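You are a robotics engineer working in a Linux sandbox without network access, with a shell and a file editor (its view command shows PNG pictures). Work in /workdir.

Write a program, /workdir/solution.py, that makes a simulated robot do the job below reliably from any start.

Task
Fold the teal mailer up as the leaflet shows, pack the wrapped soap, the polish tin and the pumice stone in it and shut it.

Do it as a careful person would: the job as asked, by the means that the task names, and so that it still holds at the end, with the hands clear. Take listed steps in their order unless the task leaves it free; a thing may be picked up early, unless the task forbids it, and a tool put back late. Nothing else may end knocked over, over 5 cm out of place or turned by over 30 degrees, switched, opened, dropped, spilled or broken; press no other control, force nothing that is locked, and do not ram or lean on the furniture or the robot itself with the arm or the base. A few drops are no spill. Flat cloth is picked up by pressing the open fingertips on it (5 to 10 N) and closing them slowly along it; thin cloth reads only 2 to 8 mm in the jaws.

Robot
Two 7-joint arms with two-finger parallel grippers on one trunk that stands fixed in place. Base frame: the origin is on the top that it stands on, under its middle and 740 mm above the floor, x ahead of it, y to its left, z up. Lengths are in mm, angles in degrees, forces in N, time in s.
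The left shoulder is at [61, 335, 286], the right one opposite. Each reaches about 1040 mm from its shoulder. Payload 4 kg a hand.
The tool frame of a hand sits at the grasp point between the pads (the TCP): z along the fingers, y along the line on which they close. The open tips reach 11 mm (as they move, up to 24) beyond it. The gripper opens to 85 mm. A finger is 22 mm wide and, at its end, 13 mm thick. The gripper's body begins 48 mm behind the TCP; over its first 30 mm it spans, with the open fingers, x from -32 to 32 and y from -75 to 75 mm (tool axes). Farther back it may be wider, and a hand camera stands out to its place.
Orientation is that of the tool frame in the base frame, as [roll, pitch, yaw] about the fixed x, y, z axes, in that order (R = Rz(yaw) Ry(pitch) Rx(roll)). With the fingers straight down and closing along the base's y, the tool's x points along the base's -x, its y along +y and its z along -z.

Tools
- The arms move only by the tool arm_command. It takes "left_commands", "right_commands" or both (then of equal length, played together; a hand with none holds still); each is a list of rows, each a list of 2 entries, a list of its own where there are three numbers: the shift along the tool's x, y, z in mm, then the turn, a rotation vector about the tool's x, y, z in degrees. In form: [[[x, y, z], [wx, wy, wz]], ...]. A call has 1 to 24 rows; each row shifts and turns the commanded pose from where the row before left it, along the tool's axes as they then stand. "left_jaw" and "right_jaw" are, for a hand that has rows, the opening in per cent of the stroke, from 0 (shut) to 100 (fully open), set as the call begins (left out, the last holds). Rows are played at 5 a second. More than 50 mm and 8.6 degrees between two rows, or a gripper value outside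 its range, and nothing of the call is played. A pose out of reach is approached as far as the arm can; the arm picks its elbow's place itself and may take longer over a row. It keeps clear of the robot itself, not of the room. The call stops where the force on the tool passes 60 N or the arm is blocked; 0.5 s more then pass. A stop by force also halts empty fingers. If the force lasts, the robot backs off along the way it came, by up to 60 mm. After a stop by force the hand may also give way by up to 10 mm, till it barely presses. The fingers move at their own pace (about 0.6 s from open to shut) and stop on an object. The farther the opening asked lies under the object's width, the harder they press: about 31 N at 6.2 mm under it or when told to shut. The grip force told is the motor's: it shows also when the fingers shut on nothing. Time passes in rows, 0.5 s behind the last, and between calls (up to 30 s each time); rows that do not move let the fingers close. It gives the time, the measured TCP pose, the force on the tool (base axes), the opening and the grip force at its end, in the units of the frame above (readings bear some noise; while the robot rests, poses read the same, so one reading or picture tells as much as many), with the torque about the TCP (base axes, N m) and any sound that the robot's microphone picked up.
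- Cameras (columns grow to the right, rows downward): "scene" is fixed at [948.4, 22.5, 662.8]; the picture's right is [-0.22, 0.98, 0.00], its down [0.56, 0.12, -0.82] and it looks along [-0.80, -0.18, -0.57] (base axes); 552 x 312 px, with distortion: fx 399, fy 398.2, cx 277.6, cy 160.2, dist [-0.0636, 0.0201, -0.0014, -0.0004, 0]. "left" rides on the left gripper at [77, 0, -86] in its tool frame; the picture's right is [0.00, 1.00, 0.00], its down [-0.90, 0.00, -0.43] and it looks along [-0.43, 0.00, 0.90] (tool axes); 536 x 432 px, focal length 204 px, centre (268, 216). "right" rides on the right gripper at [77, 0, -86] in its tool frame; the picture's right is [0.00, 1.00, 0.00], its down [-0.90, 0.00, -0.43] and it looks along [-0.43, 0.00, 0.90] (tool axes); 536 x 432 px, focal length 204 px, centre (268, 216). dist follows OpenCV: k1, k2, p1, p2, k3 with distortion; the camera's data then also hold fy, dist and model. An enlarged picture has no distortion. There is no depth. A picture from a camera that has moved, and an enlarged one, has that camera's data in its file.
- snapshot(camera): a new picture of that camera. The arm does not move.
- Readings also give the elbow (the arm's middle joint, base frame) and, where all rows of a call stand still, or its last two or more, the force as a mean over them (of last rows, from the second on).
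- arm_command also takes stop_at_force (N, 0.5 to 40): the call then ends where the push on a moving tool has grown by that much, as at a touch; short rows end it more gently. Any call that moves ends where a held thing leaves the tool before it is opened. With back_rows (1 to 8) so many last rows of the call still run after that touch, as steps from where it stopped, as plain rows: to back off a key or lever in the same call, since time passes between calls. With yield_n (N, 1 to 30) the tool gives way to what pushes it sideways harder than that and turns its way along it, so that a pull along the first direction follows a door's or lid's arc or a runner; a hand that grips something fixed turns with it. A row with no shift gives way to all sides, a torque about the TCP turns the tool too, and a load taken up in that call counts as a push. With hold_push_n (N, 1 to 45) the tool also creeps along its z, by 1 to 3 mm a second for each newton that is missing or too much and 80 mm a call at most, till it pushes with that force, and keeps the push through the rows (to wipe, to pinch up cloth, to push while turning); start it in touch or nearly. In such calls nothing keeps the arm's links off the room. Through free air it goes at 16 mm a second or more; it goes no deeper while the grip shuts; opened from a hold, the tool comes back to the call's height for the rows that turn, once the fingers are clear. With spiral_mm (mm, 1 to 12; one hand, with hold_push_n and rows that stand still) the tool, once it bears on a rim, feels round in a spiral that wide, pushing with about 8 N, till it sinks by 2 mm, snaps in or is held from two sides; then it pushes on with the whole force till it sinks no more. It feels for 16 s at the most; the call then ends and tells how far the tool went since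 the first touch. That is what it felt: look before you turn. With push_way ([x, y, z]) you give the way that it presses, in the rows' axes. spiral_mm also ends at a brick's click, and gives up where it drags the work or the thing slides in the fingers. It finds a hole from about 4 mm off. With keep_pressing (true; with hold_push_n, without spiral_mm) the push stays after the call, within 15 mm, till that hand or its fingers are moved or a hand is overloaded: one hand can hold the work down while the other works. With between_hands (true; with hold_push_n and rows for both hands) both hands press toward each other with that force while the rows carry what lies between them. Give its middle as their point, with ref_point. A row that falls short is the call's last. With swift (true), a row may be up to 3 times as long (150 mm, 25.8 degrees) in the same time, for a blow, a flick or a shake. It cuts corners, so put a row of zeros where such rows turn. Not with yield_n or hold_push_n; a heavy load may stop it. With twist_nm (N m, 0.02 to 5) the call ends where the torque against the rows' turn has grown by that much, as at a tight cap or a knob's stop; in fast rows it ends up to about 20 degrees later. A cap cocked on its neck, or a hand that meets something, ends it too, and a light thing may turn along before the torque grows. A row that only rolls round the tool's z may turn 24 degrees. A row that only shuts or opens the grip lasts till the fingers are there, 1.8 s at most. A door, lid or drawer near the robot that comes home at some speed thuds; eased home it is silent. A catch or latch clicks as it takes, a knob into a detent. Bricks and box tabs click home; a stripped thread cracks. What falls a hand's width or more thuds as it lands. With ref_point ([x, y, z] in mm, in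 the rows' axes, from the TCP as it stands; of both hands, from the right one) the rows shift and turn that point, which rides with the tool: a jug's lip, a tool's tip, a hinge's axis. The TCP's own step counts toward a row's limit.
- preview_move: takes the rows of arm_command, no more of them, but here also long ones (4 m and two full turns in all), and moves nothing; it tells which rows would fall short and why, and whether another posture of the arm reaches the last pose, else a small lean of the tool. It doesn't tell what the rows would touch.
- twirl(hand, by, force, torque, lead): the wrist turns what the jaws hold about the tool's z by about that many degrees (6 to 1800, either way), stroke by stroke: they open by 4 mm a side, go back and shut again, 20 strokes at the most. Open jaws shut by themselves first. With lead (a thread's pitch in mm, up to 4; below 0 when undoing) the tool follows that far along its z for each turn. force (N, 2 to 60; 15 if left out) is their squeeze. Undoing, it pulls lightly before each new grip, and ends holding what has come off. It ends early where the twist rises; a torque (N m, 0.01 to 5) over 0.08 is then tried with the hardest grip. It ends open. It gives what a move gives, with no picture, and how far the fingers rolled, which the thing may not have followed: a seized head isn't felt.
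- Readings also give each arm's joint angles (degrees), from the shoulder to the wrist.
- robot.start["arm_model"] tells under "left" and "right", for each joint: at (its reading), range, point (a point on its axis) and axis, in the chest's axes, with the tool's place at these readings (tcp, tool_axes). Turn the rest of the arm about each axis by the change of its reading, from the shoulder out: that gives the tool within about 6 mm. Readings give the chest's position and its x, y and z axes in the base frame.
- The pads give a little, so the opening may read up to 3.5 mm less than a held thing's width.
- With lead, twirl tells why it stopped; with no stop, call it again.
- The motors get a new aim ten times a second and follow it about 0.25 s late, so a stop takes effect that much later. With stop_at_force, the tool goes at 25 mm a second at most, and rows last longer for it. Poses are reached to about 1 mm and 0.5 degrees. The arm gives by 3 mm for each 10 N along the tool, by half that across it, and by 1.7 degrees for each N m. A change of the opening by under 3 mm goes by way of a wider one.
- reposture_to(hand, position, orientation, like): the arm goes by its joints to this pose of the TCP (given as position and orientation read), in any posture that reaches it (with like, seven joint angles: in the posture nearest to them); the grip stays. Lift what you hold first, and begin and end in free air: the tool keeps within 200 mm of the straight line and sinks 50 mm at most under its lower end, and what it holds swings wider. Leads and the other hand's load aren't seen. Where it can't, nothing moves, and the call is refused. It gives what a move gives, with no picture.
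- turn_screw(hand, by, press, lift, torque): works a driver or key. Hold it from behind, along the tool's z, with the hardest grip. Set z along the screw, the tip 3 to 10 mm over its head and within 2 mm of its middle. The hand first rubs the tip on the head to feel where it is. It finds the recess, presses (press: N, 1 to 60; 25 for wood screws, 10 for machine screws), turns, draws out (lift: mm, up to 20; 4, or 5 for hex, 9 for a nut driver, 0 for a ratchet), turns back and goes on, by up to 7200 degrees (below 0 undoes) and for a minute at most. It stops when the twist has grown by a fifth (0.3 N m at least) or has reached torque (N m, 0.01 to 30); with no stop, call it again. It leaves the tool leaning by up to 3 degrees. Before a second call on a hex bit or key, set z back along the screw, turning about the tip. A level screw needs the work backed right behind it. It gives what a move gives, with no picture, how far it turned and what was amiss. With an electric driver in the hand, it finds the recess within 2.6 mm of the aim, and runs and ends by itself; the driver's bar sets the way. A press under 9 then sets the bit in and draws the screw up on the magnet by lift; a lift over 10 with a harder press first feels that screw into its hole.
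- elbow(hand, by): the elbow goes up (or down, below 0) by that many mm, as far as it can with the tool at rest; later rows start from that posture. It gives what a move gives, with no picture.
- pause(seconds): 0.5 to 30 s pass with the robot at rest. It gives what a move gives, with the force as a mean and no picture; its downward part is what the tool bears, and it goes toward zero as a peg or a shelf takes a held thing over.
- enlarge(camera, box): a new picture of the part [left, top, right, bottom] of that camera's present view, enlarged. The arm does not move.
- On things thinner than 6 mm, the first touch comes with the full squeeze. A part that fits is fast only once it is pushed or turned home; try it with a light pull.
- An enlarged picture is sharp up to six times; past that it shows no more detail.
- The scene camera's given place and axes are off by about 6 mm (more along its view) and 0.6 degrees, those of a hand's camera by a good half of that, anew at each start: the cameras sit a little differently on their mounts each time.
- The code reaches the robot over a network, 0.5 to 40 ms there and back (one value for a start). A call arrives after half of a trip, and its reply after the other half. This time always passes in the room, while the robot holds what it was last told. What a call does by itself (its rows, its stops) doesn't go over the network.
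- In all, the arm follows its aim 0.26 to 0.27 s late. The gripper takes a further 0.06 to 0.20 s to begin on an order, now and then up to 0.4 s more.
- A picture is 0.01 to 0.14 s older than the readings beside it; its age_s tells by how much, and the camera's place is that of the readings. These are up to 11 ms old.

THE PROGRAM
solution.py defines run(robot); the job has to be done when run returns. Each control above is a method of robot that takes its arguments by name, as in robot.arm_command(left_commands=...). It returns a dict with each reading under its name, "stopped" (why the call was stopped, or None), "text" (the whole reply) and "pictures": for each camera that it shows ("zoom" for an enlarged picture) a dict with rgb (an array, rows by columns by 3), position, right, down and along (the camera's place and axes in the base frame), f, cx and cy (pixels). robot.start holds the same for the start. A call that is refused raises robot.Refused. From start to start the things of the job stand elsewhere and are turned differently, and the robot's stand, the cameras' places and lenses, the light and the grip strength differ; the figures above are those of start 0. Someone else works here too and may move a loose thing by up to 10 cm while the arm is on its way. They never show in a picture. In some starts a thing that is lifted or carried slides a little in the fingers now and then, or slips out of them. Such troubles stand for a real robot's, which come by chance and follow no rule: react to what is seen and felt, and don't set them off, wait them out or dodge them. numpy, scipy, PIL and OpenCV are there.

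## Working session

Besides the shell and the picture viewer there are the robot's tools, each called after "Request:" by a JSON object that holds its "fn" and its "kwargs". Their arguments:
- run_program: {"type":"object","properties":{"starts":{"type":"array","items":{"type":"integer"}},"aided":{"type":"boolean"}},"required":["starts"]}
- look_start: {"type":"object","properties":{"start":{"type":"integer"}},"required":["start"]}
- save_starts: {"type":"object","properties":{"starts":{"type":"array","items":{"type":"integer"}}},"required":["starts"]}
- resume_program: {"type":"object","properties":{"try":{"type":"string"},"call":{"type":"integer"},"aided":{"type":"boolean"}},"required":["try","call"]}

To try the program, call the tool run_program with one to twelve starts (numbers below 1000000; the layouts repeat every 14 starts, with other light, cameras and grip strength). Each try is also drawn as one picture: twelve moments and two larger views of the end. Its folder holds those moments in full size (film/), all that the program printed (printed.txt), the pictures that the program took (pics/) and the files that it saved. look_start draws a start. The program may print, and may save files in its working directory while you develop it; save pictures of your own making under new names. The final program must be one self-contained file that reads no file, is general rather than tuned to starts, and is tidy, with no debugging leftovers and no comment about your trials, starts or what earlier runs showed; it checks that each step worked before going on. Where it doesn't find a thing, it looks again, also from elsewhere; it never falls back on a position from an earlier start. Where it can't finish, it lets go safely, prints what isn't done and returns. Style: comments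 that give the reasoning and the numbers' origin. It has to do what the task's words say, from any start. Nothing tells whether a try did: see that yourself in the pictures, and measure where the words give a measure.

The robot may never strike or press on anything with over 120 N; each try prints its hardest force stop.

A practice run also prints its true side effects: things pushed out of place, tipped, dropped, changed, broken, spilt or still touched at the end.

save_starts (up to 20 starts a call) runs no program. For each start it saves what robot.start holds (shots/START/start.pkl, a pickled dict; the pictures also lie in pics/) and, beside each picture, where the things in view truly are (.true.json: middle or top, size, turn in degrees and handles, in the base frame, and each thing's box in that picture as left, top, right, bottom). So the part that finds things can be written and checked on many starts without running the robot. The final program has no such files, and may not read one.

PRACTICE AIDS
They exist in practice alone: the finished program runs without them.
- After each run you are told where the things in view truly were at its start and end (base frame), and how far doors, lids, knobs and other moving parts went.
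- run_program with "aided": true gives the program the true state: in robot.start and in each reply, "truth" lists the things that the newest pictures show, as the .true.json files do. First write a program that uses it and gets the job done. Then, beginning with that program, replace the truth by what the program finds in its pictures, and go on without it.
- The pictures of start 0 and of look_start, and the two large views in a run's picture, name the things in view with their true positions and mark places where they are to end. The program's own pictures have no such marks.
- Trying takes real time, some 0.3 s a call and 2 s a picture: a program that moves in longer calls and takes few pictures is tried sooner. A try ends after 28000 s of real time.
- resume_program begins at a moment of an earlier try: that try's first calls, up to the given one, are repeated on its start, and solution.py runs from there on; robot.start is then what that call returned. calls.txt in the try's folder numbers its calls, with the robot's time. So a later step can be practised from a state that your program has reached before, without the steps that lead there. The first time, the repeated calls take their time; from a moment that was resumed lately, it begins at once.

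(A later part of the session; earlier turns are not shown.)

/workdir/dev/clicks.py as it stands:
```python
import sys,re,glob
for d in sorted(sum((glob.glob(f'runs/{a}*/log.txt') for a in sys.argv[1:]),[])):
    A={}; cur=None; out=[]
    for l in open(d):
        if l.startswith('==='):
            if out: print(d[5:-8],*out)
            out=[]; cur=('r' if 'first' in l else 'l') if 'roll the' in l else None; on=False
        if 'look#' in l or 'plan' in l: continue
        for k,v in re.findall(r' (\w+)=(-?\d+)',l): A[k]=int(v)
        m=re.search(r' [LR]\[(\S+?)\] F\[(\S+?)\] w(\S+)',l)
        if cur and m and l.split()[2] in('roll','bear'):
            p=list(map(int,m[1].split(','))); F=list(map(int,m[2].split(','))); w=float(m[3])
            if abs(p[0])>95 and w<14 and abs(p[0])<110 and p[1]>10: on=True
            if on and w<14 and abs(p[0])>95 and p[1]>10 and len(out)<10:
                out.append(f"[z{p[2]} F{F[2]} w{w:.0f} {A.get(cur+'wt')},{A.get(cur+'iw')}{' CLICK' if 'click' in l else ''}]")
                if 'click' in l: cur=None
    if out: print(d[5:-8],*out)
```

```bash
cd /workdir; cat s/handle.py
```

```text
# ---------------------------------------------------------- holding and moving
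def moved(frame, by):
    return shifted(frame[0], np.asarray(by, float)), *frame[1:]


def presses(rise=45, **choices):
    """Holds with the shut fingers standing on flat card; the hand comes from `rise` mm above."""
    def frames(c):
        R = tool(c.camera, c.forward, c.side)
        on = tips_at((c.u, c.v, 3 - (SHUT @ R.T)[:, 2].min()), R, 0), 0, {}
        return [moved(on, rise * Z), on]
    return options(frames, lambda c: (abs(c.forward) + abs(c.side)) / 100, lambda c: c, thickness=[0], **choices)


def astride(c):
    """The frames that take a standing wall between the fingers, 35 mm deep."""
    R = tool(c.camera, c.forward, c.side)
    on = tips_at((c.u, c.v, 26 + 11 * abs(R[2, 0])), R, c.thickness)
    return [(shifted(on, -55 * R[:, 2]), 60, {}), (on, 60, {}), (on, c.thickness, {})]


def pinches(sides=(), frames=astride):
    """Holds on the front wall, and on the finished side walls."""
    def some(**choices):
        return options(frames, lambda c: (abs(c.forward) + abs(c.side)) / 100, lambda c: c, **choices)
    return (some(u=(-70, -35, 35, 70), v=[-56.5], camera=(0, 180), forward=[0], side=(0, -15, 15, -30, 30), thickness=[3])
            + some(u=[s * 100.3 for s in sides], v=(0, -20), camera=[-90], forward=(0, 15, 30), side=[0], thickness=[10]))


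# How the hand may lean along a thing that it takes, and across it. Only the first three fit into the mailer.
LEANS = [(pitch, roll) for roll in (0, -12, 12) for pitch in (0, -15, 15, -30, 30, -42, 42)]


def grasp(lean, width):
    """In a thing's own frame: the fingers across it, their lowest corner 4 mm over the bench once they are shut on it."""
    R = tool(0, *lean[::-1])
    lowest_corner = 9 - 11 * abs(R[2, 0]) - width / 2 * abs(R[2, 1])
    return shifted(tips_at((0, 0, 9), R, width), R[:, 2] * (lowest_corner - 4) / -R[2, 2])


class Handler(Watch):
    """Takes holds, and moves the mailer and the goods about."""

    def __init__(self, rig):
        super().__init__(rig)
        self.load, self.sought, self.attempted, self.packed = None, None, None, {}

    def follow(self, hand, frames, mm, deg=3, **how):
        return self.rig.move({hand: [self.M.pose(frame[0]) for frame in frames]}, mm, deg, **how)

    def ease(self, hand, frames, mm, deg=3, **how):
        """Follows frames that fold card. A crease takes under 5 N, so that a greater push means a jam."""
        if not self.follow(hand, frames, mm, deg, stop_at_force=22, **how):
            raise Failed("the card jams")

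    def sides(self):
        return [s for s in (1, -1) if ("inner", s) in self.locked]

    def let_go(self, *hands):
        for hand in hands:
            grip, self.grips[hand] = self.grips[hand], None
            if grip and grip.thickness:
                self.rig.bear(hand, 0)
                self.rig.jaws(hand, 44, 2)
                self.rig.shift(hand, -60 * self.rig.aim[hand][1][:, 2], mm=20)
                if "front" not in self.locked:
                    self.folds["front"] = 82
            elif grip:
                self.rig.shift(hand, 45 * Z, mm=15)
            if grip:
                self.rig.trail[hand] = []

    def approach(self, hand, poses, width=None):
        """Takes a hand to the first of some poses, with the other one out of their way unless it holds the mailer."""
        if self.grips[other(hand)]:
            return self.travel(hand, poses, width)
        known = list(self.dead_ends)
        try:
            self.make_way(other(hand), poses)
            self.travel(hand, poses, width)
        except NoWay:
            self.dead_ends = known
            with contextlib.suppress(NoWay):
                self.make_way(other(hand), poses, room=330)
            self.travel(hand, poses, width)

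    def hover(self, hand, option):
        """Brings a hand to an option's first frame and looks from there. False if the mailer is not where it was."""
        before = self.M
        self.approach(hand, option.poses(before), option.frames[0][1])
        self.look(hand)
        return before.off(self.M.row)[0] < 14

    def take(self, hand, option):
        """Takes an option's hold, unless the hand has it."""
        rig, grip = self.rig, option.grip
        if self.grips[hand] != grip:
            self.let_go(hand)
            if not self.hover(hand, option):
                return False
            self.grips[hand] = grip
            self.follow(hand, option.frames[:1] + [moved(option.frames[1], 15 * Z)] * (not grip.thickness), 20)
            self.follow(hand, option.frames[1:2], 15 if grip.thickness else 6)
            if grip.thickness:
                rig.jaws(hand, 0, 4)
                self.folds["front"] = 90
        if grip.thickness and not 0.45 * grip.thickness < rig.width(hand) < grip.thickness + 2.5:
            raise Failed("the wall is not between the fingers")
        return True

    def route(self, goal, wish):
        """The first leg of the mailer's best way to a place, if any: cost, places, hand and hold. `wish` is the next hold."""
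        rest, holds = card(self.folds), pinches(self.sides())
        if self.folds.get("front", 0) < 45:
            holds = presses(u=(-60, 0, 60), v=[0], camera=(0, -90, 180, 90), forward=(0, 25), side=(-25, 0, 25))
        holds = [o for o in holds if gap(o.frames[-1][0], hull(60)[FINGERS:], rest) > 3]

        def hindrance(places):
            margins = self.card_margins(places, rest)
            return np.where((margins < np.minimum(0, margins[0] - 2)).any(0), PRICE, 0).sum()

        def leg(start, end):
            places = start.toward(end)
            costs = np.array([self.rate(o, places).max(1) + (start is self.M) * self.regrasp(o)[:, 0]
                              - 0.25 * np.array([end is goal and wish == (hand, o.grip) for hand in HANDS]) for o in holds])
            k, h = np.unravel_index(costs.argmin(), costs.shape)
            return SimpleNamespace(cost=costs[k, h] + hindrance(places), places=places, hand=HANDS[h], hold=holds[k])

        best = leg(self.M, goal)
        if best.cost > 1.2:
            places = self.places()[0]
            places = places[np.minimum(self.M.off(places), goal.off(places)) > 45]
            stops = (Frame(*row) for row in places[np.argsort(self.M.off(places) + goal.off(places))][:1500:3])
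            stops = (stop for stop in stops if hindrance(self.M.toward(stop)) + hindrance(stop.toward(goal)) < best.cost - 0.5)
            for stop in itertools.islice(stops, 25):
                first = leg(self.M, stop)
                first.cost += 0.5 + leg(stop, goal).cost if first.cost < best.cost else 0
                best = min(best, first, key=lambda way: way.cost)
        return best if best.cost < np.inf else None

    def bring(self, leg):
        rig, hand, goal = self.rig, leg.hand, Frame(*leg.places[-1])
        self.let_go(other(hand))
        if not self.take(hand, leg.hold):
            return
        if leg.hold.grip.thickness:
            rig.bear(hand, 0)
            held = self.M.local(rig.aim[hand])
            path, push = [shifted(Frame(*row).pose(held), 3 * Z) for row in self.M.toward(goal)] + [goal.pose(held)], {}
        else:  # Flat card follows the fingers that press on it by three quarters of their way, once the arm has given by 10 mm.
            rig.bear(hand, 26)
            path = [shifted(rig.aim[hand], (goal.c - self.M.c) / 0.75 + 10 * unit(goal.c - self.M.c))]
            push = dict(hold_push_n=26, push_way=(-rig.aim[hand][1][2]).tolist())
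        self.make_way(other(hand), path)
        rig.move({hand: path}, 7 if push else 14, 3, **push)
        self.M = goal
        if push:
            self.let_go(hand)
            rig.aim[hand] = rig.pose(hand)
        self.look(hand)

    def hold(self, hand, option, force):
        """Takes a hold and bears down on it. False if the mailer is not where it was."""
        taken = self.take(hand, option)
        if taken:
            self.rig.bear(hand, force)
        return taken

    def take_up(self, plan, force):
        """Puts both hands where a plan begins. False if the mailer is not where it was."""
        hand, holder, self.attempted = plan.hand, other(plan.hand), plan.work.choice
        for each, option in ((hand, plan.work), (holder, plan.hold)):
            if not option or option.grip != self.grips[each]:
                self.let_go(each)
        if not plan.hold:
            return True
        if plan.work.grip:
            return self.hold(hand, plan.work, 0) and self.hold(holder, plan.hold, force)
        return self.hold(holder, plan.hold, force) and self.hover(hand, plan.work)

    def prepare(self, works, holds=(), force=15, **how):
        """Plans a step, clears its place, brings the mailer there and holds it. Gives the working hand and its choice."""
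        shunned = []
        for turn in range(16):
            plan = self.choose(works, holds, reluctance=0.1 * turn, shunned=shunned, **how)
            hand, holder = plan.hand, other(plan.hand)
            clouds = [plan.moving] + [option.cloud for option in (plan.work, plan.hold) if option]
            used = [plan.place.out(points) for points in clouds]
            wish = (hand, plan.work.grip) if plan.work.grip else (holder, holds and plan.hold.grip)
            leg = None if plan.place is self.M else self.route(plan.place, wish)
            if leg:
                used += list(spread(np.vstack([leg.places[1:], plan.place.row]), lowest(card(self.folds))))
            margins = dict(zip(OBSTACLES, self.margins(np.vstack(used))))
            blocking = min(THINGS, key=margins.get)
            with contextlib.suppress(NoWay):
                if not leg and plan.place is not self.M:
                    shunned.append(plan.place)
                elif margins[blocking] < -2:
                    if self.set_aside(blocking, np.vstack(used)):
                        continue
                    if self.cover(self.M.row, blocking)[0] > 0.4 and "exposed" not in how:
                        self.prepare(pinches(self.sides()), exposed=[blocking])
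                    else:
                        shunned.append(plan.place)
                elif leg:
                    self.bring(leg)
                elif self.take_up(plan, force):
                    return hand, plan.work.choice
        raise Failed("the mailer does not come to rest at a good place")

    # ---- the goods
    def holds(self, point):
        return len(self.sides()) == 2 and all(abs(self.M.inv(point)[:2]) < (95, 55))

    def note(self, name, frame):
        """What lies in the mailer is noted in its frame, and goes along with it."""
        self.packed.pop(name, None)
        if frame and self.holds(frame.c):
            self.packed[name] = Frame(*self.M.inv(frame.c)[:2], frame.yaw - self.M.yaw)
        super().note(name, None if name in self.packed else frame)

    def where(self, name):
        lying = self.packed.get(name)
        return Frame(*self.M.out(lying.c)[:2], self.M.yaw + lying.yaw) if lying else self.things[name]

    def picks(self, name, lean):
        """The way to take a thing with the hand at that lean, and the turns of its frame that look the same."""
        length, width, _ = THINGS[name]
        on = shifted(grasp(lean, width), 7 * Z * (name in self.packed)), width + (12 if name in self.packed else 17), {}
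        turns = table([0], [0], range(0, 360, 180 if length > width else 30))
        return Option([moved(on, 95 * Z), on], abs(lean[0]) / 70 + abs(lean[1]) / 15), turns

    def cramped(self, option, place):
        """The cost of how near a hand comes to the card on its way down to a thing. A touch on the lid tips the mailer over."""
        (above, on), boxes = option.poses(Frame(*place)), hull(option.frames[1][1])[FINGERS:]
        cardboard = self.M.out(card(self.folds))
        return shortfall(min(gap(pose, boxes, cardboard) for pose in [above] + between(above, [on], 35, 10)) - 2, 15)

    def best_picks(self, name):
        """For each lean, the cost for each hand and the frame that goes with it."""
        frame, found = self.where(name), {}
        self.mark(name, 999)
        for lean in LEANS:
            option, turns = self.picks(name, lean)
            places = frame.row + turns
            costs = self.rate(option, places)
            costs += [self.cramped(option, place) if np.isfinite(cost).any() else 0 for place, cost in zip(places, costs.T)]
            found[lean] = costs.min(1), [Frame(*row) for row in places[costs.argmin(1)]]
        self.note(name, frame)
        return found

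    def spot(self, name, views, centre, far, height=0):
        """Looks for a thing within `far` mm of a point."""
        boxed = far < 40 and self.holds(centre)
        for view in views * boxed:  # what the walls hide is not missing
            walls = [self.M.out(corners) for panel, corners in zip(PANELS, folded(CORNERS, self.folds)) if panel in self.locked]
            view.open *= view.shadow(walls) == 0
        looks = [likeness(view, name, self.tints, boxed) for view in views]
        allowed = self.near & (size(BENCH.xy - centre[:2]) < far)
        frame, score = find(views, looks, name, Chart(centre, far + 64, 4), allowed, height + 3 * boxed)
        if score > 0.35:
            self.note(name, frame)
        return score > 0.35

    def pick(self, name, hand, lean):
        """Takes up a thing. False if it has been moved so far that this has to be planned anew."""
        rig, (length, width, _), option = self.rig, THINGS[name], self.picks(name, lean)[0]
        aimed = self.best_picks(name)[lean][1][HANDS.index(hand)]
        self.let_go(*HANDS)
        self.approach(hand, option.poses(aimed), option.frames[0][1])
        far = 30 if name in self.packed else 140
        for height in (35, 22, 22, 22):  # down to just over the thing, till it stays where it is
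            views = [self.snap(hand), self.zoom(aimed.c, 150)]  # glare may blind the hand's camera
            if not any(self.spot(name, some, aimed.c, far) for some in (views, views[1:])) and self.sought != name:
                self.seek(name)
                return False
            seen = self.where(name)
            seen = Frame(*seen.c[:2], aimed.yaw + (length > width) * wrap(2 * (seen.yaw - aimed.yaw)) / 2)
            off, aimed, pose = aimed.off(seen.row)[0], seen, option.poses(seen)[1]
            if off > 40:
                return False
            rig.move({hand: [shifted(pose, Z * height)]}, 20)
            if height < 35 and off < 12:
                break
        self.sought = None
        if not rig.move({hand: [pose]}, 5, stop_at_force=10):
            raise Failed(f"the fingers came down on something at the {name}")
        rig.jaws(hand, 0, 4)
        self.note(name, None)
        rig.loaded, self.load = hand, (name, aimed, option)
        rig.shift(hand, 40 * Z, mm=12)
        self.check_load(name)
        return True

    def carries(self, name):
        return -7 < self.rig.width(self.rig.loaded) - THINGS[name][1] < 5

    def slid(self, name, view, lean):
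        """How far a held thing is from where it was to be gripped. At least one of its ends shows against the teal under it."""
        (p, R), (q, Q) = self.rig.pose(self.rig.loaded), grasp(lean, THINGS[name][1])
        lying, found = R @ Q.T, []
        for way, height in ((1, 2), (-1, 18)):  # the camera sees the near end's lower edge and the far end's upper one
            line = p + (np.outer(way * np.arange(90), U) + height * Z - q) @ lying.T
            teal = sample(view.vote, view.project(line)[None])[0] > 0
            found += [way * (teal.argmax() - THINGS[name][0] / 2)] * bool(teal.any())
        off = min(found, key=abs, default=0)
        if abs(off) > 20:
            raise Failed(f"the {name} has slid in the fingers")
        return off * lying[:, 0]

    def check_load(self, name):
        if not self.carries(name):
            raise Failed(f"the {name} is not between the fingers")

    def unload(self):
        """After a failure: puts a held thing back where it was taken. One that has slipped out is looked for under the hand."""
        rig, hand, (name, frame, option) = self.rig, self.rig.loaded, self.load
        try:
            self.check_load(name)
            self.put(name, hand, option, frame)
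        except Failed:
            if self.carries(name):
                raise
            rig.loaded = None
            self.note(name, Frame(*rig.aim[hand][0][:2], frame.yaw))
            self.seek(name)

    def put(self, name, hand, option, frame):
        poses = option.poses(frame)
        self.approach(hand, poses)
        self.set_down(name, hand, poses[1])
        self.note(name, frame)
        self.rig.move({hand: poses[:1]}, 20)

    def set_down(self, name, hand, pose, spare=12):
        """Lowers a held thing till it touches, at most `spare` mm above its pose, and lets go. Gives that height."""
        rig = self.rig
        if not rig.move({hand: [shifted(pose, spare * Z)]}, 10, stop_at_force=6):
            raise Failed(f"the {name} comes down on something")
        self.check_load(name)
        rig.move({hand: [pose]}, 4, stop_at_force=6)
        rig.jaws(hand, THINGS[name][1] + 8)
        rig.loaded = None
        self.note(name, Frame(*pose[0][:2], bearing(np.cross(pose[1][:, 1], Z))))
        return max(0, rig.aim[hand][0][2] - pose[0][2])

    def seek(self, name):
        """Looks for a thing from all round its last place."""
        centre, self.sought = self.where(name).c, name
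        if not self.spot(name, self.round_trip(centre, 260), centre, 400):
            raise Failed(f"the {name} is not to be found")

    def free_spots(self, name, used):
        """Places for a thing on the bare bench, what they cost, and what nearness to the points that are `used` adds to that."""
        frame, (length, width, _) = self.where(name), THINGS[name]
        roomy = ndimage.distance_transform_edt(self.bare & self.near) * BENCH.step > length / 2
        places = (lifted(BENCH.xy[::5, ::5][roomy[::5, ::5]], 0)[:, None] + table([0], [0], range(0, 360, 45))).reshape(-1, 3)
        with_fingers = np.vstack([outline(name) * (1, k) for k in (0, 1, 1 + 50 / width)])
        around = spread(places, lifted(with_fingers, 5))
        self.mark(name, 999)
        margins = self.margins(around)
        costs = shortfall(margins[:, -len(THINGS):].min(1), 30) + crowding(margins) + size(places[:, :2] - frame.c[:2]) / 800
        costs += shortfall(cKDTree(self.M.out(lowest(card(self.folds)))[:, :2]).query(around[..., :2])[0].min(1) - 8, 30)
        behind_lid = (places[:, 1] * self.M.c[1] > 0) * (abs(places[:, 1]) < 335) * ramp(places[:, 0], 100, 0)
        costs += 3 * behind_lid  # it will bar the way there
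        places, around, costs = (values[costs < 6] for values in (places, around, costs))
        takes = self.rate(self.picks(name, LEANS[0])[0], places)
        self.note(name, frame)
        away = cKDTree(used[used[:, 2] < 28, :2]).query(around[:, :2 * len(outline(name)), :2])[0].min(1)
        # A spot that is still in the way serves to pass the thing on to the other hand.
        return places, costs + np.minimum(takes.min(0) + shortfall(away - 10, 130), 4 + takes.max(0) + self.awkward(name))

    def awkward(self, name):
        """No cost if one of the hands has trouble taking a thing, else an endless one."""
        return 0 if np.min([costs for costs, _ in self.best_picks(name).values()], 0).max() > 1.2 else np.inf

    def set_aside(self, name, used):
        """Moves a thing out of the way. False if there is no spot for it."""
        picks, (places, base) = self.best_picks(name), self.free_spots(name, used)
        ways = [self.picks(name, lean)[0] for lean in LEANS]
        costs = np.array([self.rate(way, places) + picks[lean][0][:, None] + base for way, lean in zip(ways, LEANS)])
        best = cheapest(costs, lambda k, h, i: self.cramped(ways[k], places[i]))
        if best is None:
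            return False
        k, h, _ = best
        if not self.pick(name, HANDS[h], LEANS[k]):
            return True
        for _ in range(5):
            best = cheapest(self.rate(ways[k], places)[h] + base, lambda i: self.cramped(ways[k], places[i]))
            with contextlib.suppress(NoWay):
                if best:
                    self.put(name, HANDS[h], ways[k], Frame(*places[best]))
                    return True
        raise Failed(f"the {name} can't be set aside")
```

```bash
cd /workdir; cat dev/ed.py; cat b; cat lg; python3 dev/clicks.py 081 082 2>&1 | tail -20; ./sm2 082_start55 082_start47 | cut -c1-200
```

```text
import re
def sub(f,a,b,n=1):
    s=open(f).read(); assert s.count(a)>=1,(f,a); assert n==0 or s.count(a)==n,(f,a,s.count(a)); open(f,'w').write(s.replace(a,b))
def cut(f,a,b,new):
    s=open(f).read(); i=s.index(a); j=s.index(b,i) if b else len(s); open(f,'w').write(s[:i]+new+s[j:])
G,R,E_,P,W,H,S=[f'/workdir/s/{n}.py' for n in 'geo rig eyes plan watch handle steps'.split()]
#!/bin/bash
# b [RESUME_DIR STEP [STOP]] : dev build
cd /workdir
if [ -n "$2" ] && [ "$1" != "-" ]; then d=$(ls -d runs/$1_start* | head -1); [ -d "runs/$1" ] && d=runs/$1; echo "RESUME=('$d',$2); STOP=${3:-99}" > /tmp/cfg.py; python3 -c "
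import pickle;print('$d call',pickle.load(open('$d/state%02d.pkl'%$2,'rb'))[0])"; else echo "STOP=${2:-99}" > /tmp/cfg.py; fi
./mk s/geo.py s/rig.py s/eyes.py s/plan.py s/watch.py s/handle.py s/steps.py dev/dbg.py /tmp/cfg.py dev/tail.py
#!/bin/bash
# lg RUN fromstep [tostep]
awk -v a=$2 -v b=${3:-$2} '/^===/{k=$2} k>=a&&k<=b' /workdir/runs/$1/log.txt | grep -v " settle \| travel .*[0-9] *$" | sed 's/  */ /g; s/dM=//; s/, /,/g; s/; the commanded pose is now the measured one//' | cut -c1-${W:-170}
081_start45 [z31 F0 w9 70,110] [z31 F1 w10 70,110] [z31 F1 w9 70,110] [z31 F18 w10 70,110] [z31 F21 w10 70,110] [z30 F23 w10 70,110] [z29 F24 w10 72,108] [z28 F23 w10 72,108] [z27 F24 w10 74,106] [z26 F23 w10 74,106]
081_start45 [z33 F5 w10 70,110] [z33 F0 w10 78,103] [z32 F-1 w10 81,99 CLICK]
081_start46 [z29 F0 w9 57,122] [z29 F1 w10 54,122] [z25 F0 w9 59,120] [z23 F11 w9 59,120] [z19 F12 w9 59,120] [z17 F17 w9 62,118] [z15 F21 w9 74,106] [z14 F23 w10 81,99 CLICK]
081_start46 [z30 F1 w9 56,124] [z29 F1 w9 56,124] [z16 F1 w9 62,118] [z16 F16 w9 62,118] [z14 F22 w9 77,103] [z13 F25 w9 80,100 CLICK]
081_start49 [z31 F0 w11 51,124] [z31 F2 w12 51,124] [z31 F0 w11 54,123] [z29 F14 w10 56,123] [z26 F13 w9 56,123] [z20 F13 w9 58,123] [z18 F16 w9 58,121] [z17 F22 w9 60,121] [z17 F27 w9 60,119] [z16 F32 w9 64,116]
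081_start49 [z30 F-2 w9 57,122] [z30 F0 w10 57,122] [z28 F0 w9 59,121] [z28 F18 w9 59,121] [z27 F23 w9 59,121] [z27 F28 w9 59,121] [z27 F32 w9 61,119] [z16 F10 w9 66,114] [z13 F26 w10 85,95 CLICK]
081_start50 [z31 F1 w13 70,104] [z31 F0 w9 70,111] [z31 F2 w9 65,115] [z16 F13 w9 69,111] [z15 F21 w10 72,108] [z14 F24 w10 77,104] [z13 F23 w10 80,101 CLICK]
081_start50 [z32 F5 w10 71,109] [z32 F0 w10 75,105] [z27 F0 w10 81,99 CLICK]
082_start44 [z33 F6 w9 71,109] [z32 F1 w9 73,107] [z15 F8 w10 82,98 CLICK]
082_start44 [z32 F6 w9 70,110] [z33 F0 w9 77,104] [z15 F2 w9 84,97 CLICK]
082_start47 [z31 F0 w9 56,122] [z31 F0 w10 56,122] [z17 F0 w10 59,122] [z16 F18 w9 59,120] [z16 F20 w9 60,120] [z16 F29 w9 60,120] [z16 F32 w9 60,120] [z16 F36 w9 63,117] [z15 F42 w9 66,114] [z15 F42 w9 68,112]
082_start48 [z30 F0 w11 53,125] [z30 F0 w12 53,123] [z25 F0 w11 55,123] [z22 F10 w10 57,123] [z18 F11 w10 57,123] [z17 F22 w9 59,120] [z16 F26 w9 59,120] [z16 F30 w9 63,117] [z15 F34 w9 66,114] [z15 F39 w10 70,110]
082_start48 [z33 F7 w10 70,110] [z32 F-1 w9 70,110] [z32 F-1 w10 81,99 CLICK]
082_start55 [z32 F3 w9 69,111] [z30 F0 w9 69,111] [z29 F0 w9 69,111] [z29 F14 w10 69,111] [z29 F17 w10 69,111] [z28 F22 w10 80,100 CLICK]
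082_start55 [z31 F0 w10 54,124] [z31 F1 w11 52,124] [z25 F0 w10 58,121] [z23 F13 w9 58,121] [z23 F23 w9 58,121] [z23 F26 w9 60,119] [z21 F30 w9 60,119] [z20 F30 w9 60,119] [z18 F30 w9 60,119] [z18 F31 w9 60,119]

## 082_start55
 | 1 find mailer and goods | 2 lift front wall 2.8 FAILED it did not hold | 3 lift front wall 2.3* 1.0 | 4 fold front wall 1.2 | 5 raise back wall 2.4* 1.4 | 6 fold back wall 2.0* 3.3* 3.2* 2.2 | 7 fo
## 082_start47
 | 1 find mailer and goods | 2 lift front wall 2.7 | 3 fold front wall 1.3 | 4 raise back wall 1.4* 0.6 | 5 fold back wall 0.6 | 6 fold first front ear 0.9* 0.3 | 7 fold first back ear 1.2* 0.7 | 8 ro
```

```bash
cd /workdir; ./sm2 082_start55 | fold -w 200; W=200 ./lg 082_start55 7 8 | head -90
```

```text
## 082_start55
 | 1 find mailer and goods | 2 lift front wall 2.8 FAILED it did not hold | 3 lift front wall 2.3* 1.0 | 4 fold front wall 1.2 | 5 raise back wall 2.4* 1.4 | 6 fold back wall 2.0* 3.3* 3.2* 2.2 | 7 fo
ld first front ear 1.4* FAILED the mailer is not to be made out | 8 fold first front ear 3.5* 4.0* FAILED stopped in row 13 (left hand): the force on the tool passed its limit at 80 N (the readings a 
| 9 fold first front ear 2.2* 4.5* 6.3* FAILED the wrapped soap can't be set aside | 10 fold first front ear 2.5* 5.3* 4.5* 5.9* 4.7* 1.6 | 11 fold first back ear 3.1 | 12 roll first side wall 2.6* 2.
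4 2.5* 2.8* 3.1* 6.1* 4.5* 2.9 FAILED there is nothing to bear on | 13 roll first side wall 1.8* 1.9* 1.7* 0.9 2.0* 1.0 | 14 fold second front ear 0.6 | 15 fold second back ear 1.2 | 16 roll second si
de wall 0.8 | 17 pack wrapped soap 1.2* 0.6 0.6 | 18 push wrapped soap aside 0.3 | 19 pack polish tin 7.0* 6.4 2.1 2.2 | 20 push polish tin aside 0.0 | 21 pack pumice stone 1.1 | 22 fold first wing 1.
5* 0.8 | 23 fold second wing 1.4* 0.6 | 24 fold tuck flap 1.3* 0.8 | 25 shut lid 1.0* 0.6
=== 7 fold the first front ear call 327 t 416 cpu 47
 plan 1.39 at [ 291.9 -336. 90. ] left [las=15 tur=90 sid=15 ahe=0 for=0] hold [u=-70 v=-56.5 cam=180 for=0 sid=0] 2.5s
 look#333 [ 260.5 -217.8 -1.6] [-3,3],-0.4 share 0.00 fw=72/68 rfe=-13/-12 lfe=-12/-12 bw=85/86 rbe=-17/-23 lbe=-19/-23 l=-29/-31 0.2s
334 426s take L[35,-55,86] F[0,1,0] w60.0 [-3,3],-0.4 
335 427s take L[35,-56,30] F[1,0,0] w60.0 [-3,3],-0.4 
336 429s take L[36,-56,26] F[2,-1,2] w2.9 [-2,1],-0.4 fw=90 bw=82 
337 435s bring L[95,-53,29] F[0,0,0] w2.9 [29,-43],48.6,tilt1 fw=88 row=0 bw=80 
338 438s bring L[111,-46,26] F[1,4,2] w9.9 [42,-48],57.6,tilt4 fw=93 bw=65 rbe=-18 
 look#340 [ 304.9 -288. 75. ] [19,9],-19.0,tilt4 share 0.00 fw=90/93 rfe=-13/-12 lfe=-12/-12 bw=85/65 rbe=-17/-18 lbe=-19/-23 l=-29/-31 0.1s
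FAILED the mailer is not to be made out
341 439s withdraw R[-546,-30,247] F[1,-1,0] w43.7 [19,9],-19.0,tilt4 
342 441s let_go L[37,-57,29] F[1,0,0] w44.1 [26,11],-20.0,tilt1 fw=71 bw=69 
343 442s let_go L[36,-56,88] F[-1,0,0] w44.1 [26,12],-20.0 fw=69 bw=72 
344 elbow left [68,61,18,44,-16,77,49] 
348 elbow left [77,44,41,44,-28,98,-59] 
350 elbow left [77,44,41,44,-28,98,-59] 
364 elbow right [-65,29,18,76,-9,76,67] 
368 elbow right [-57,-10,-40,112,-7,76,-47] 
370 elbow right [-57,-10,-40,112,-7,76,-47] 
375 elbow right [-36,0,-49,115,0,64,0] 
380 elbow right [-36,0,-49,115,0,64,0] 
384 elbow right [7,-8,-25,112,-4,76,64] 
 look#386 [ 300.8 -261.3 55. ] [1,1],-0.0 share 0.00 fw=73/69 rfe=-12/-12 lfe=-13/-12 bw=71/72 rbe=-17/-17 lbe=-20/-19 l=-31/-32 4.1s
=== 8 fold the first front ear call 386 t 477 cpu 57
 plan 3.46 at [ 274. -465.8 101. ] left [las=15 tur=-90 sid=15 ahe=0 for=0] hold [u=-70 v=-56.5 cam=180 for=0 sid=0] 2.7s
 plan 4.05 at [ 282. -211.7 81.9] left [las=15 tur=90 sid=15 ahe=0 for=0] hold [u=-70 v=-56.5 cam=180 for=0 sid=0] 2.4s
391 elbow left [26,30,19,75,-10,77,68] 
392 elbow right [7,-8,-25,112,-4,76,64] 
 see wrapped soap [264. -19. 71.] true [262.0,-21.0,9.0] -108.0
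399 501s pick R[177,170,47] F[-1,0,1] w66.6 [1,1],-0.0 
 see wrapped soap [264. -17. 72.] true [262.0,-21.0,9.0] -108.0
402 502s pick R[179,171,34] F[0,1,0] w66.6 [1,1],-0.0 
403 504s pick R[179,170,12] F[0,0,0] w66.6 [1,1],-0.0 
404 506s pick R[178,170,8] F[0,-1,2] w50.0 [1,1],-0.0 
405 507s pick R[178,170,48] F[0,0,-1] w50.0 [1,1],-0.0 
406 elbow left [26,30,19,75,-10,77,68] 
409 513s travel L[752,502,247] F[-7,-6,5] w43.4 [1,1],-0.0 STOP stopped in row 13 (left hand): the force on the tool passed its limit at 80 N (the readings are from after the stop) 
FAILED stopped in row 13 (left hand): the force on the tool passed its limit at 80 N (the readings are from after the stop)
410 514s withdraw L[751,501,246] F[0,0,0] w41.1 [1,1],-0.0 STOP stopped in row 2 (left hand): the force on the tool changed by as much as was asked; the commanded pose now lies on the row's line,as fa
411 520s withdraw L[733,490,241] F[-28,-13,-16] w78.4 OFF[-16,-10,-14] [1,1],-0.0 
412 523s withdraw (lF[-28,-13,-17]) R[186,172,107] F[0,0,-1] w50.0 [1,1],-0.0 
417 528s set_down (lF[-28,-13,-16]) R[174,170,19] F[0,0,-1] w50.0 [-8,-8],-3.0 rlw=-1 l=-35 
418 530s set_down (lF[-6,-3,-2]) R[174,170,9] F[0,1,1] w50.0 [-8,-8],-3.0 STOP stopped in row 3 (right hand): the force on the tool changed by as much as was asked; the commanded pose now lies on the 
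419 531s set_down (lF[-5,-3,-4]) R[174,170,10] F[-1,-1,0] w57.8 [-8,-8],-3.0 
420 533s put (lF[-5,-2,-2]) R[180,170,103] F[0,0,0] w57.8 [-8,-8],-3.0 
422 538s swing (lF[-4,-3,-3]) R[-431,-125,253] F[1,1,-1] w57.8 [-8,-8],-3.0 
423 elbow right [88,-10,164,102,3,68,60] 
424 reposture_to right [-71,10,4,102,0,68,60] 
427 elbow left [-25,18,32,98,-11,71,68] 
436 elbow left [67,50,-15,39,12,92,-7] 
441 elbow left [67,50,-15,39,12,92,-7] 
445 elbow left [72,44,-18,41,12,96,67] 
447 elbow left [72,44,-18,41,12,96,66] 
451 elbow left [59,12,-19,101,4,68,55] 
455 elbow right [-37,-7,-35,110,-4,76,-53] 
457 elbow right [-37,-7,-35,110,-4,76,-53] 
461 elbow right [-19,3,-44,113,3,64,-3] 
463 elbow left [59,12,-19,101,4,68,55] 
468 elbow right [-19,3,-44,113,3,64,-3] 
472 elbow right [-12,-8,-48,109,-6,76,69] 
 look#474 [ 303.5 -273.1 52.5] [1,1],-0.5 share 0.00 fw=73/68 rfe=-12/-12 lfe=-12/-12 bw=73/73 rbe=-18/-17 lbe=-19/-19 l=-34/-35 4.1s
```

```bash
cd /workdir; ls runs/082_start55 | head -30; ls runs/082_start55/film; ls runs/082_start55/pics | head -80 | tr '\n' ' '; cat dev/v.py
```

```text
calls.txt
film
film.png
log.txt
look0060.pkl
look0069.pkl
look0091.pkl
look0144.pkl
look0155.pkl
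look0167.pkl
look0175.pkl
look0189.pkl
look0204.pkl
look0217.pkl
look0232.pkl
look0240.pkl
look0251.pkl
look0258.pkl
look0265.pkl
look0275.pkl
look0290.pkl
look0297.pkl
look0300.pkl
look0306.pkl
look0327.pkl
look0333.pkl
look0340.pkl
look0386.pkl
look0474.pkl
look0566.pkl
00_0s.png
01_41s.png
02_114s.png
03_181s.png
04_285s.png
05_458s.png
06_690s.png
07_830s.png
08_1025s.png
09_1224s.png
10_1676s.png
11_1919s.png
000_left.json 000_left.png 000_right.json 000_right.png 000_scene.json 000_scene.png 001_left.json 001_left.png 002_right.json 002_right.png 003_scene.json 003_scene.png 021_left.json 021_left.png 026_left.json 026_left.png 036_left.json 036_left.png 047_right.json 047_right.png 052_right.json 052_right.png 059_right.json 059_right.png 060_scene.json 060_scene.png 068_right.json 068_right.png 069_zoom.json 069_zoom.png 078_left.json 078_left.png 079_zoom.json 079_zoom.png 1003_left.json 1003_left.png 1004_zoom.json 1004_zoom.png 1008_left.json 1008_left.png 1009_zoom.json 1009_zoom.png 1017_right.json 1017_right.png 1018_zoom.json 1018_zoom.png 1026_right.json 1026_right.png 1027_zoom.json 1027_zoom.png 1037_left.json 1037_left.png 1038_zoom.json 1038_zoom.png 1053_left.json 1053_left.png 1054_zoom.json 1054_zoom.png 105_left.json 105_left.png 106_zoom.json 106_zoom.png 1083_left.json 1083_left.png 1084_zoom.json 1084_zoom.png 1095_left.json 1095_left.png 1096_zoom.json 1096_zoom.png 1109_right.json 1109_right.png 1110_zoom.json 1110_zoom.png 1115_right.json 1115_right.png 1116_zoom.json 1116_zoom.png 1125_right.json 1125_right.png import sys; A=sys.argv[1:]; __name__='x'; exec(open('/workdir/dev/lk.py').read())
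rows=[]
for n in A[1:]:
    L=load(A[0],int(n)); ims=[]
    for v in L.views[-4:]:
        im=np.uint8(v.rgb*(0.6+0.4*v.open[...,None])).copy()
        cs_,_=cv2.findContours(np.uint8(v.teal),cv2.RETR_LIST,cv2.CHAIN_APPROX_NONE); cv2.drawContours(im,cs_,-1,(255,0,0),1)
        for c in shape_of(L.M,L.folds)[1]: cv2.polylines(im,[np.int32(v.project(c[:len(c)//2]))],True,(255,255,0),1)
        ims.append(cv2.resize(im,None,fx=432/im.shape[0],fy=432/im.shape[0]))
    rows.append(np.hstack(ims))
W=max(r.shape[1] for r in rows); cv2.imwrite('/tmp/v.png',np.vstack([np.pad(r,((0,0),(0,W-r.shape[1]),(0,0))) for r in rows])[...,::-1])
```

```bash
cd /workdir; cat s/plan.py
```

```text
# ----------------------------------------------------------------- planning
# What hands and card keep clear of: its height, how much it leans away, the least margin, the margin beyond that which
# costs nothing, and the cost of coming closer than the least. The neighbours' boards are low, but rods up to 150 mm
# stand on them. Goods that are in the way can be set aside.
OBSTACLES = {
    "feet": (350, 0, 8, 25, np.inf), "mast": (900, 0, 8, 25, np.inf), "mast's foot": (95, 0, 5, 20, np.inf),
    "leaflets": (900, 0.4, 5, 20, np.inf), "boards": (35, 0, 3, 15, np.inf), "rods": (165, 0, 0, 25, 1.5),
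    **{name: (18, 0, 3, 12, 1.2) for name in THINGS},
}
TOP, LEAN, LEAST, AMPLE, PRICE = np.array(list(OBSTACLES.values()), np.float32).T
LOAD = np.array([(-50, 50, -30, 30, -5, 45)])  # any of the goods in the jaws, as a box in the tool frame


def shortfall(margin, ample):
    """The cost of a margin: none if it is ample, 1 at 0, endless below."""
    return np.where(margin < 0, np.inf, np.maximum(0, 1 - margin / ample) ** 2)


def crowding(margins):
    return np.where(margins < 0, PRICE, np.minimum(PRICE / 2, 1) * np.maximum(0, 1 - margins / AMPLE) ** 2).sum(-1)


def cheapest(costs, extra):
    """The index at which a cost and its extra, which is slow to work out, are least. None if all are endless."""
    least, best = np.inf, None
    for index in zip(*np.unravel_index(np.argsort(costs, None)[:1500], costs.shape)):
        if costs[index] >= least:
            break
        total = costs[index] + extra(*index)
        if total < least:
            least, best = total, index
    return best


def lowest(points):
    """All obstacles stand on the bench, so that only the lowest point over each spot counts."""
    return thinned(points[np.argsort(points[:, 2])], (10, 10, 1e4))


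def stacked(poses):
    return np.array([p for p, _ in poses]), np.array([R for _, R in poses])


def arm_gap(a, b):
    """The distance between the middles of two arms, less their 50 mm radius. The grippers are left to hand_gap."""
    apart = size(a[..., :, None, :] - b[..., None, :, :])
    apart[..., -3:, -3:] = np.inf
    return apart.min((-1, -2)) - 100


def hand_gap(a, a_width, b, b_width):
    if size((a[0] - 80 * a[1][:, 2]) - (b[0] - 80 * b[1][:, 2])) > 290:
        return 30
    return min(gap(a, hull(a_width), skin(b, b_width)), gap(b, hull(b_width), skin(a, a_width)))


class Option:
    """One way for a hand to do a step. Each frame is a pose on the work, the opening, and the folds that it makes.

    The first frame is in free air. `grip` names the hold that the option takes, if any."""

    def __init__(self, frames, cost=0, choice=None, grip=None):
        self.frames, self.cost, self.choice, self.grip = frames, np.full(2, 1.0) * cost, choice, grip
        self.p, self.R = stacked([frame[0] for frame in frames])

    def cloud(self):
        return lowest(np.vstack([skin(pose, width) for pose, width, _ in self.frames]))

    def at(self, places):
        return spread(places, self.p), spins(places)[:, None] @ self.R

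    def poses(self, frame):
        return [frame.pose(pose) for pose, _, _ in self.frames]


def options(frames, cost, grip=lambda c: None, **choices):
    """An option for each combination of the choices; its frames, cost and grip are functions of the combination."""
    combinations = [SimpleNamespace(**dict(zip(choices, values))) for values in itertools.product(*choices.values())]
    return [Option(frames(c), cost(c), c, grip(c)) for c in combinations]


class Space:
    """What stands where, and which places, poses and paths have room."""

    def __init__(self, rig):
        self.rig, self.M, self.folds, self.things = rig, None, {}, {}
        self.grips, self.tried, self.dead_ends = dict.fromkeys(HANDS), [], []
        self.normal, self.edge, self.bare = U, np.inf, None
        self.beside = np.full(BENCH.shape + (len(OBSTACLES),), 999, np.float32)
        plate = np.maximum(MAST_PLATE[0, 0:4:2] - BENCH.xy, BENCH.xy - MAST_PLATE[0, 1:4:2]).max(-1)
        self.mark("feet", np.min([size(BENCH.xy - s[:2]) for s in rig.shoulder.values()], 0) - 50)
        self.mark("mast", from_mast(lifted(BENCH.xy, 50)) - 22)
        self.mark("mast's foot", np.minimum(size(BENCH.xy) - 52, plate))
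        # Until the bench has been looked at, the hands stay high and ahead.
        self.mark("leaflets", BENCH.xy[..., 0] - 170)
        self.mark("rods", -1)

    def mark(self, name, distance):
        self.beside[..., list(OBSTACLES).index(name)] = distance

    def note(self, name, frame):
        """Notes where one of the goods lies on the bench; None while it doesn't."""
        self.things[name] = frame
        self.mark(name, footprint(name, frame.inv(lifted(BENCH.xy, 0))) if frame else 999)

    def depth(self, points):
        """How far in from the bench's edge."""
        return self.edge - points[..., :2] @ self.normal[:2]

    def margins(self, points):
        z = np.float32(points[..., 2:])
        return np.maximum(BENCH.read(self.beside, points) + z * LEAN, z - TOP).min(-2, initial=999) - LEAST

    def card_margins(self, places, points):
        flat, raised = (self.margins(spread(places, lowest(points[(points[:, 2] < 6) == low]))) for low in (True, False))
        flat[:, :3] = np.maximum(flat[:, :3], AMPLE[:3] / 2)  # flat card slides under the robot's feet
        return np.minimum(flat, raised)

    def cover(self, places, name):
        """From 0 to 1: how much the raised card is in the way of a hand that comes for a thing."""
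        points = card(self.folds)
        raised = spread(places, lowest(points[points[:, 2] > 25]))
        return ramp(size(raised[..., :2] - self.things[name].c[:2]).min(1, initial=999), 90, 0)

    def arm(self, hand, p, R):
        return links(self.rig.shoulder[hand], p, R)

    def arm_margins(self, hand, p, R):
        """From the arm's limits, between its links and the mast, and from the sector behind its shoulder."""
        shoulder = self.rig.shoulder[hand]
        outward = np.degrees(np.arctan2((p[..., 1] - shoulder[1]) * np.sign(shoulder[1]), p[..., 0] - shoulder[0]))
        return np.stack([slack(shoulder, p, R), from_mast(self.arm(hand, p, R)).min(-1) - 78, 4 * (118 - abs(outward - 12))], -1)

    def rate(self, option, places):
        """What an option costs each hand at each place, from the arm's limits, what stands around, and ways not found."""
        p, R = option.at(places)
        costs = np.array([shortfall(self.arm_margins(hand, p, R).min(1), 30).sum(1) for hand in HANDS])
        some = np.isfinite(costs).any(0)
        costs[:, some] += crowding(self.margins(spread(places[some], option.cloud)))
        for hand, (q, Q) in self.dead_ends:  # a degree counts like 2 mm
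            costs[HANDS.index(hand)] += 2.5 * ramp(size(p[:, 0] - q) + 80 * size(size(R[:, 0] - Q)), 170, 50)
        return costs + option.cost[:, None]

    def regrasp(self, option):
        return np.array([0.25 * bool(option.grip and option.grip != self.grips[hand]) for hand in HANDS])[:, None]

    def places(self, shuffle=0):
        """Where the mailer may be brought, cheapest first, with the cost of that. The flat blank can't be turned.

        Each `shuffle` shifts the grid by another part of a step, so that a narrow gap is found at last."""
        part = shuffle * np.array([0.62, 0.41, 0.27]) % 1
        if self.folds.get("front", 0) < 45:
            places = self.M.row + table(range(-150, 151, 15), range(-150, 151, 15), [0]) + part * (15, 15, 0)
            costs = 0.8 + self.M.off(places) / 200
        else:
            depth, along, turn = (table(range(20, 220, 13), range(-480, 481, 24), range(-90, 91, 15)) - part * (13, 24, 15)).T
            centres = np.outer(self.edge - depth, self.normal) + np.outer(along, np.cross(Z, self.normal))
            places = np.column_stack([centres[:, :2], bearing(self.normal) + 90 + turn])
            costs = 0.35 + self.M.off(places) / 700
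        return places[np.argsort(costs)], np.sort(costs)

    def choose(self, works, holds, give=5, overhang=0, shared=None, spacing=np.inf, reluctance=0, shunned=(), exposed=()):
        """The cheapest place of the mailer, hand, working option and holding option.

        The hand's body may push flaps aside by `give` mm, and the floor may jut over the bench's edge by `overhang`.
        The hold lasts for the first `shared` frames; the hands should be within `spacing` of each other in u.
        Any move of the mailer costs `reluctance` more, and so does the neighbourhood of the `shunned` places.
        The card had better not cover the goods, least of all the `exposed` ones."""
        rest = card(self.folds)
        swept = [state[size(state - rest) > 4] for state in (card({**self.folds, **folds}) for _, _, folds in works[0].frames)]
        moving, held = thinned(np.vstack(swept), 6), thinned(np.vstack([rest, *swept[:shared]]), 6)

        @functools.cache
        def fitting(option):
            """What it costs on the card itself."""
            if option in works:
                margin = give - 1.5 + min(gap(pose, hull(width)[FINGERS:], card({**self.folds, **folds}))
                                          for pose, width, folds in option.frames)
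                cost = 4 - margin / 2 if -1.5 * give < margin < 0 else shortfall(margin, 5 + give)  # at need, flaps give farther
                return cost + 0.5 * self.tried.count(option.choice)
            return shortfall(gap(option.frames[-1][0], hull(option.frames[-1][1])[FINGERS:], held) - 1.5, 5)

        @functools.cache
        def together(work, hold):
            least = 30
            for pose, width, _ in sorted(work.frames[:shared], key=lambda frame: size(frame[0][0] - hold.p[-1]))[:5]:
                least = min(least, hand_gap(pose, width, *hold.frames[-1][:2])) if least > 6 else least
            return shortfall(least - 6, 20) + ((work.p[0, 0] - hold.p[-1, 0]) / spacing) ** 2

        def rated(group, places, limit):
            costs = np.full((len(group), 2, len(places)), np.inf)
            for i, option in enumerate(group):
                if option.cost.min() < limit:
                    costs[i] = self.rate(option, places) + self.regrasp(option)
                    costs[i] += fitting(option) if costs[i].min() < limit else np.inf
            return costs

        best = SimpleNamespace(cost=np.inf)
        floor = sum(min(option.cost.min() for option in group) for group in (works, holds) if group)
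        places, moves = self.places(len(shunned) + len(self.tried))
        batches = [(places[i:i + 400], moves[i:i + 400] + reluctance) for i in range(0, len(places), 400)]
        for places, base in [(self.M.row, np.zeros(1))] + batches:
            if base[0] + floor > best.cost - 0.15:
                break
            stays, support = base[0] == 0, self.depth(spread(places, CORNERS["floor"])).min(1) + overhang - 8
            base = base + shortfall(support, 14)
            base += crowding(self.card_margins(places, moving if stays else np.vstack([rest, moving])))
            base += sum(2 * ramp(place.off(places), 140, 40) for place in shunned)
            base += sum((3 if name in exposed else 0.5) * self.cover(places, name) for name in THINGS if self.things[name])
            places, base = (values[base + floor < best.cost] for values in (places, base))
            if not len(places):
                continue
            limit = best.cost - base.min()
            work_costs, hold_costs = rated(works, places, limit) + base, 0 * base[None, None]
            if holds and work_costs.min() < best.cost:
                hold_costs = rated(holds, places, best.cost - work_costs.min())[:, ::-1]
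            bounds = work_costs.min(0) + hold_costs.min(0)
            for h, i in zip(*np.unravel_index(np.argsort(bounds, None)[:40], bounds.shape)):
                if bounds[h, i] >= best.cost:
                    break
                hand, place = HANDS[h], self.M if stays else Frame(*places[i])
                if not holds:
                    work = works[work_costs[:, h, i].argmin()]
                    best = SimpleNamespace(cost=bounds[h, i], place=place, hand=hand, work=work, hold=None)
                    break
                costs = work_costs[:, h, i, None] + hold_costs[:, h, i]
                for w, k in zip(*np.unravel_index(np.argsort(costs, None)[:300], costs.shape)):
                    if costs[w, k] >= best.cost:
                        break
                    cost = costs[w, k] + together(works[w], holds[k])
                    if cost < best.cost:
                        mine, theirs = self.arm(hand, *works[w].at(place.row)), self.arm(other(hand), *holds[k].at(place.row))
                        crossed = (theirs[0, -1, -1, 1] - mine[0, :shared, -1, 1]) * (1, -1)[h]
                        cost += shortfall(arm_gap(mine[0, :shared], theirs[0, -1]).min() - 10, 50) + max(0, crossed.max()) / 70
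                    if cost < best.cost:
                        best = SimpleNamespace(cost=cost, place=place, hand=hand, work=works[w], hold=holds[k])
        if best.cost == np.inf:
            raise Failed("there is no room for it")
        best.moving = moving
        return best

    def free(self, hand, path, width, care):
        """Whether a hand gets along a path with that share of its margins. Near an end, the margins there will do."""
        rig, partner = self.rig, other(hand)
        poses = [rig.aim[hand]] + between(rig.aim[hand], path, 30, 10)
        p, R = stacked(poses)
        boxes = np.vstack([hull(width), LOAD]) if rig.loaded == hand else hull(width)
        points = np.vstack([skin_at(round(width)), *points_on(boxes[-1:])])

        def kept(margins, ample):
            margins = np.reshape(margins, (len(p), -1))
            near = [margins[end] - 2 + np.maximum(0, size(p - p[end]) - 100)[:, None] / 4 for end in (0, -1)]
            return (margins >= np.minimum(ample * care, np.minimum(*near))).all()

        if not (kept(self.arm_margins(hand, p, R), 5) and kept(self.margins(points @ R.transpose(0, 2, 1) + p[:, None]), 12)
                and kept(arm_gap(self.arm(hand, p, R), self.arm(partner, *rig.aim[partner])), 15)
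                and (rig.loaded != hand or kept(self.depth(p), 25))):
            return False
        cardboard = self.M.out(card(self.folds)) if self.M else np.zeros((0, 3))
        theirs = rig.aim[partner], rig.width(partner)
        return kept([(gap(pose, boxes, cardboard), hand_gap(pose, width, *theirs)) for pose in poses], 15)

    def ways(self, hand, goal):
        """Paths to a pose: draw back, swing round the shoulder at some height with the wrist rolling evenly, come in."""
        shoulder = self.rig.shoulder[hand]

        def raised(pose, height, backward):
            way = -pose[1][:, 2] if backward else Z
            return shifted(pose, way * max(0, height - pose[0][2]) / way[2])

        def polar(p, R):
            return np.array([bearing(p - shoulder), size((p - shoulder)[:2]), p[2], posture(shoulder, p, R)[2], *R[:, 2]])

        def from_polar(around, far, z, roll, *down):
            p, across = shoulder * (1, 1, 0) + heading(around) * far + Z * z, unit(np.cross(V, down))
            R = np.column_stack([across, np.cross(unit(down), across), unit(down)])
            return p, R @ rot(Z, posture(shoulder, p, R)[2] - roll)

        def swing(heights, backward, bulge):
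            a, b = map(raised, (self.rig.aim[hand], goal), heights, backward)
            rows = np.linspace(polar(*a), polar(*b), 7) + np.outer(sn(np.linspace(0, 180, 7)), (*bulge, 0, 0, 0, 0))
            return [a, *(from_polar(*row) for row in rows[1:-1]), b, goal]

        yield [goal]
        for bulge, height, *backward in itertools.product((0, 80, -70, 170), (130, 190, 250, 320), (1, 0), (1, 0)):
            path = swing((height, height), backward, (0, bulge, 0))
            yield from [path[:1] + path[-2:], path][bool(bulge):]
        rng = np.random.default_rng(0)  # at the limit of its reach, the arm gets round the lid by few ways only
        for _ in range(80):
            yield swing(rng.uniform(90, 300, 2), rng.integers(0, 2, 2), rng.uniform((-20, -120, 0), (20, 120, 70)))

    def draw_near(self, hand, goal, jaws, halts=2):
        """Follows a free path to a pose, all but its last stretch. False if there is none."""
        rig, half, width = self.rig, [], jaws.get(hand, self.rig.width(hand))
        paths = (path for care in (1, 0.3) for path in self.ways(hand, goal) if self.free(hand, path, width, care))
        for path in itertools.islice(paths, 4):
            if rig.reaches(hand, path[:-1] or path):
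                rig.swing(hand, path[:-1], jaws)
                return True
            half = max(half, path[:len(path) // 2], key=len)
        if not (halts and half and rig.reaches(hand, half)):
            return False
        rig.swing(hand, half, {})  # a long swing may twist the arm against a stop, unless it is straightened on the way
        return self.draw_near(hand, goal, jaws, halts - 1)

    def travel(self, hand, poses, width=None):
        """Takes a hand through free air to the first of some poses, in a posture from which it can follow the rest."""
        rig = self.rig
        up = [shifted(rig.aim[hand], Z * max(0, 270 - rig.aim[hand][0][2]))]
        if rig.flipped(hand) and self.free(hand, up, rig.width(hand), 0.3) and rig.reaches(hand, up):
            rig.move({hand: up})
        rig.straighten(hand)
        jaws = {} if width is None else {hand: width}
        if not (self.draw_near(hand, poses[0], jaws) and rig.reaches(hand, poses)):
            self.dead_ends.append((hand, poses[0]))
            raise NoWay(f"the {hand} hand finds no way")
        rig.move({hand: poses[:1]}, jaws=jaws)
        rig.settle(hand)
        rig.straighten(hand)
        rig.trail[hand] = [poses[0]]

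    def go_to_best(self, hand, places, height, costs):
        """Takes a hand, upright and at that height, to the cheapest of some places that it finds a way to."""
        upright = Option([((Z * height, tool(0)), 85, {})])
        for _ in range(4):
            totals = costs + self.rate(upright, places)[HANDS.index(hand)]
            with contextlib.suppress(NoWay):
                if totals.min() < np.inf:
                    return self.travel(hand, upright.poses(Frame(*places[totals.argmin()])))
        raise NoWay(f"the {hand} hand finds no free place")

    def make_way(self, hand, poses, room=190):
        """Parks a hand above the lid's height, clear of the poses that the other one is about to take."""
        rig, partner = self.rig, other(hand)
        p, R = stacked([rig.aim[partner]] + between(rig.aim[partner], poses, 60, 30))
        theirs = cKDTree(np.vstack([p, *self.arm(partner, p, R)]))

        def distance(p, R):
            return theirs.query(np.concatenate([p[:, None], self.arm(hand, p, R)[:, 4:]], 1))[0].min(1)

        if distance(*stacked([rig.aim[hand]]))[0] > room and rig.aim[hand][0][2] > 240:
            return
        around, far, turn = table(range(-75, 76, 15), (370, 440, 510), (-60, 0, 60)).T
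        places = np.column_stack([rig.shoulder[hand][:2] + np.column_stack([far * cs(around), far * sn(around)]), around + turn])
        p = lifted(places[:, :2], 270)
        costs = 6 * np.maximum(0, 1 - distance(p, spins(places) @ tool(0)) / (room + 70))
        costs += (size(p - rig.aim[hand][0]) + abs(wrap(places[:, 2] - bearing(rig.aim[hand][1][:, 0])))) / 900
        if self.M:  # out of the scene camera's way
            sight = cKDTree(np.linspace(self.M.c, rig.robot.start["pictures"]["scene"]["position"], 30))
            costs += 0.6 * np.maximum(0, 1 - sight.query(p + 80 * Z)[0] / 220)
        self.go_to_best(hand, places, 270, costs)
```

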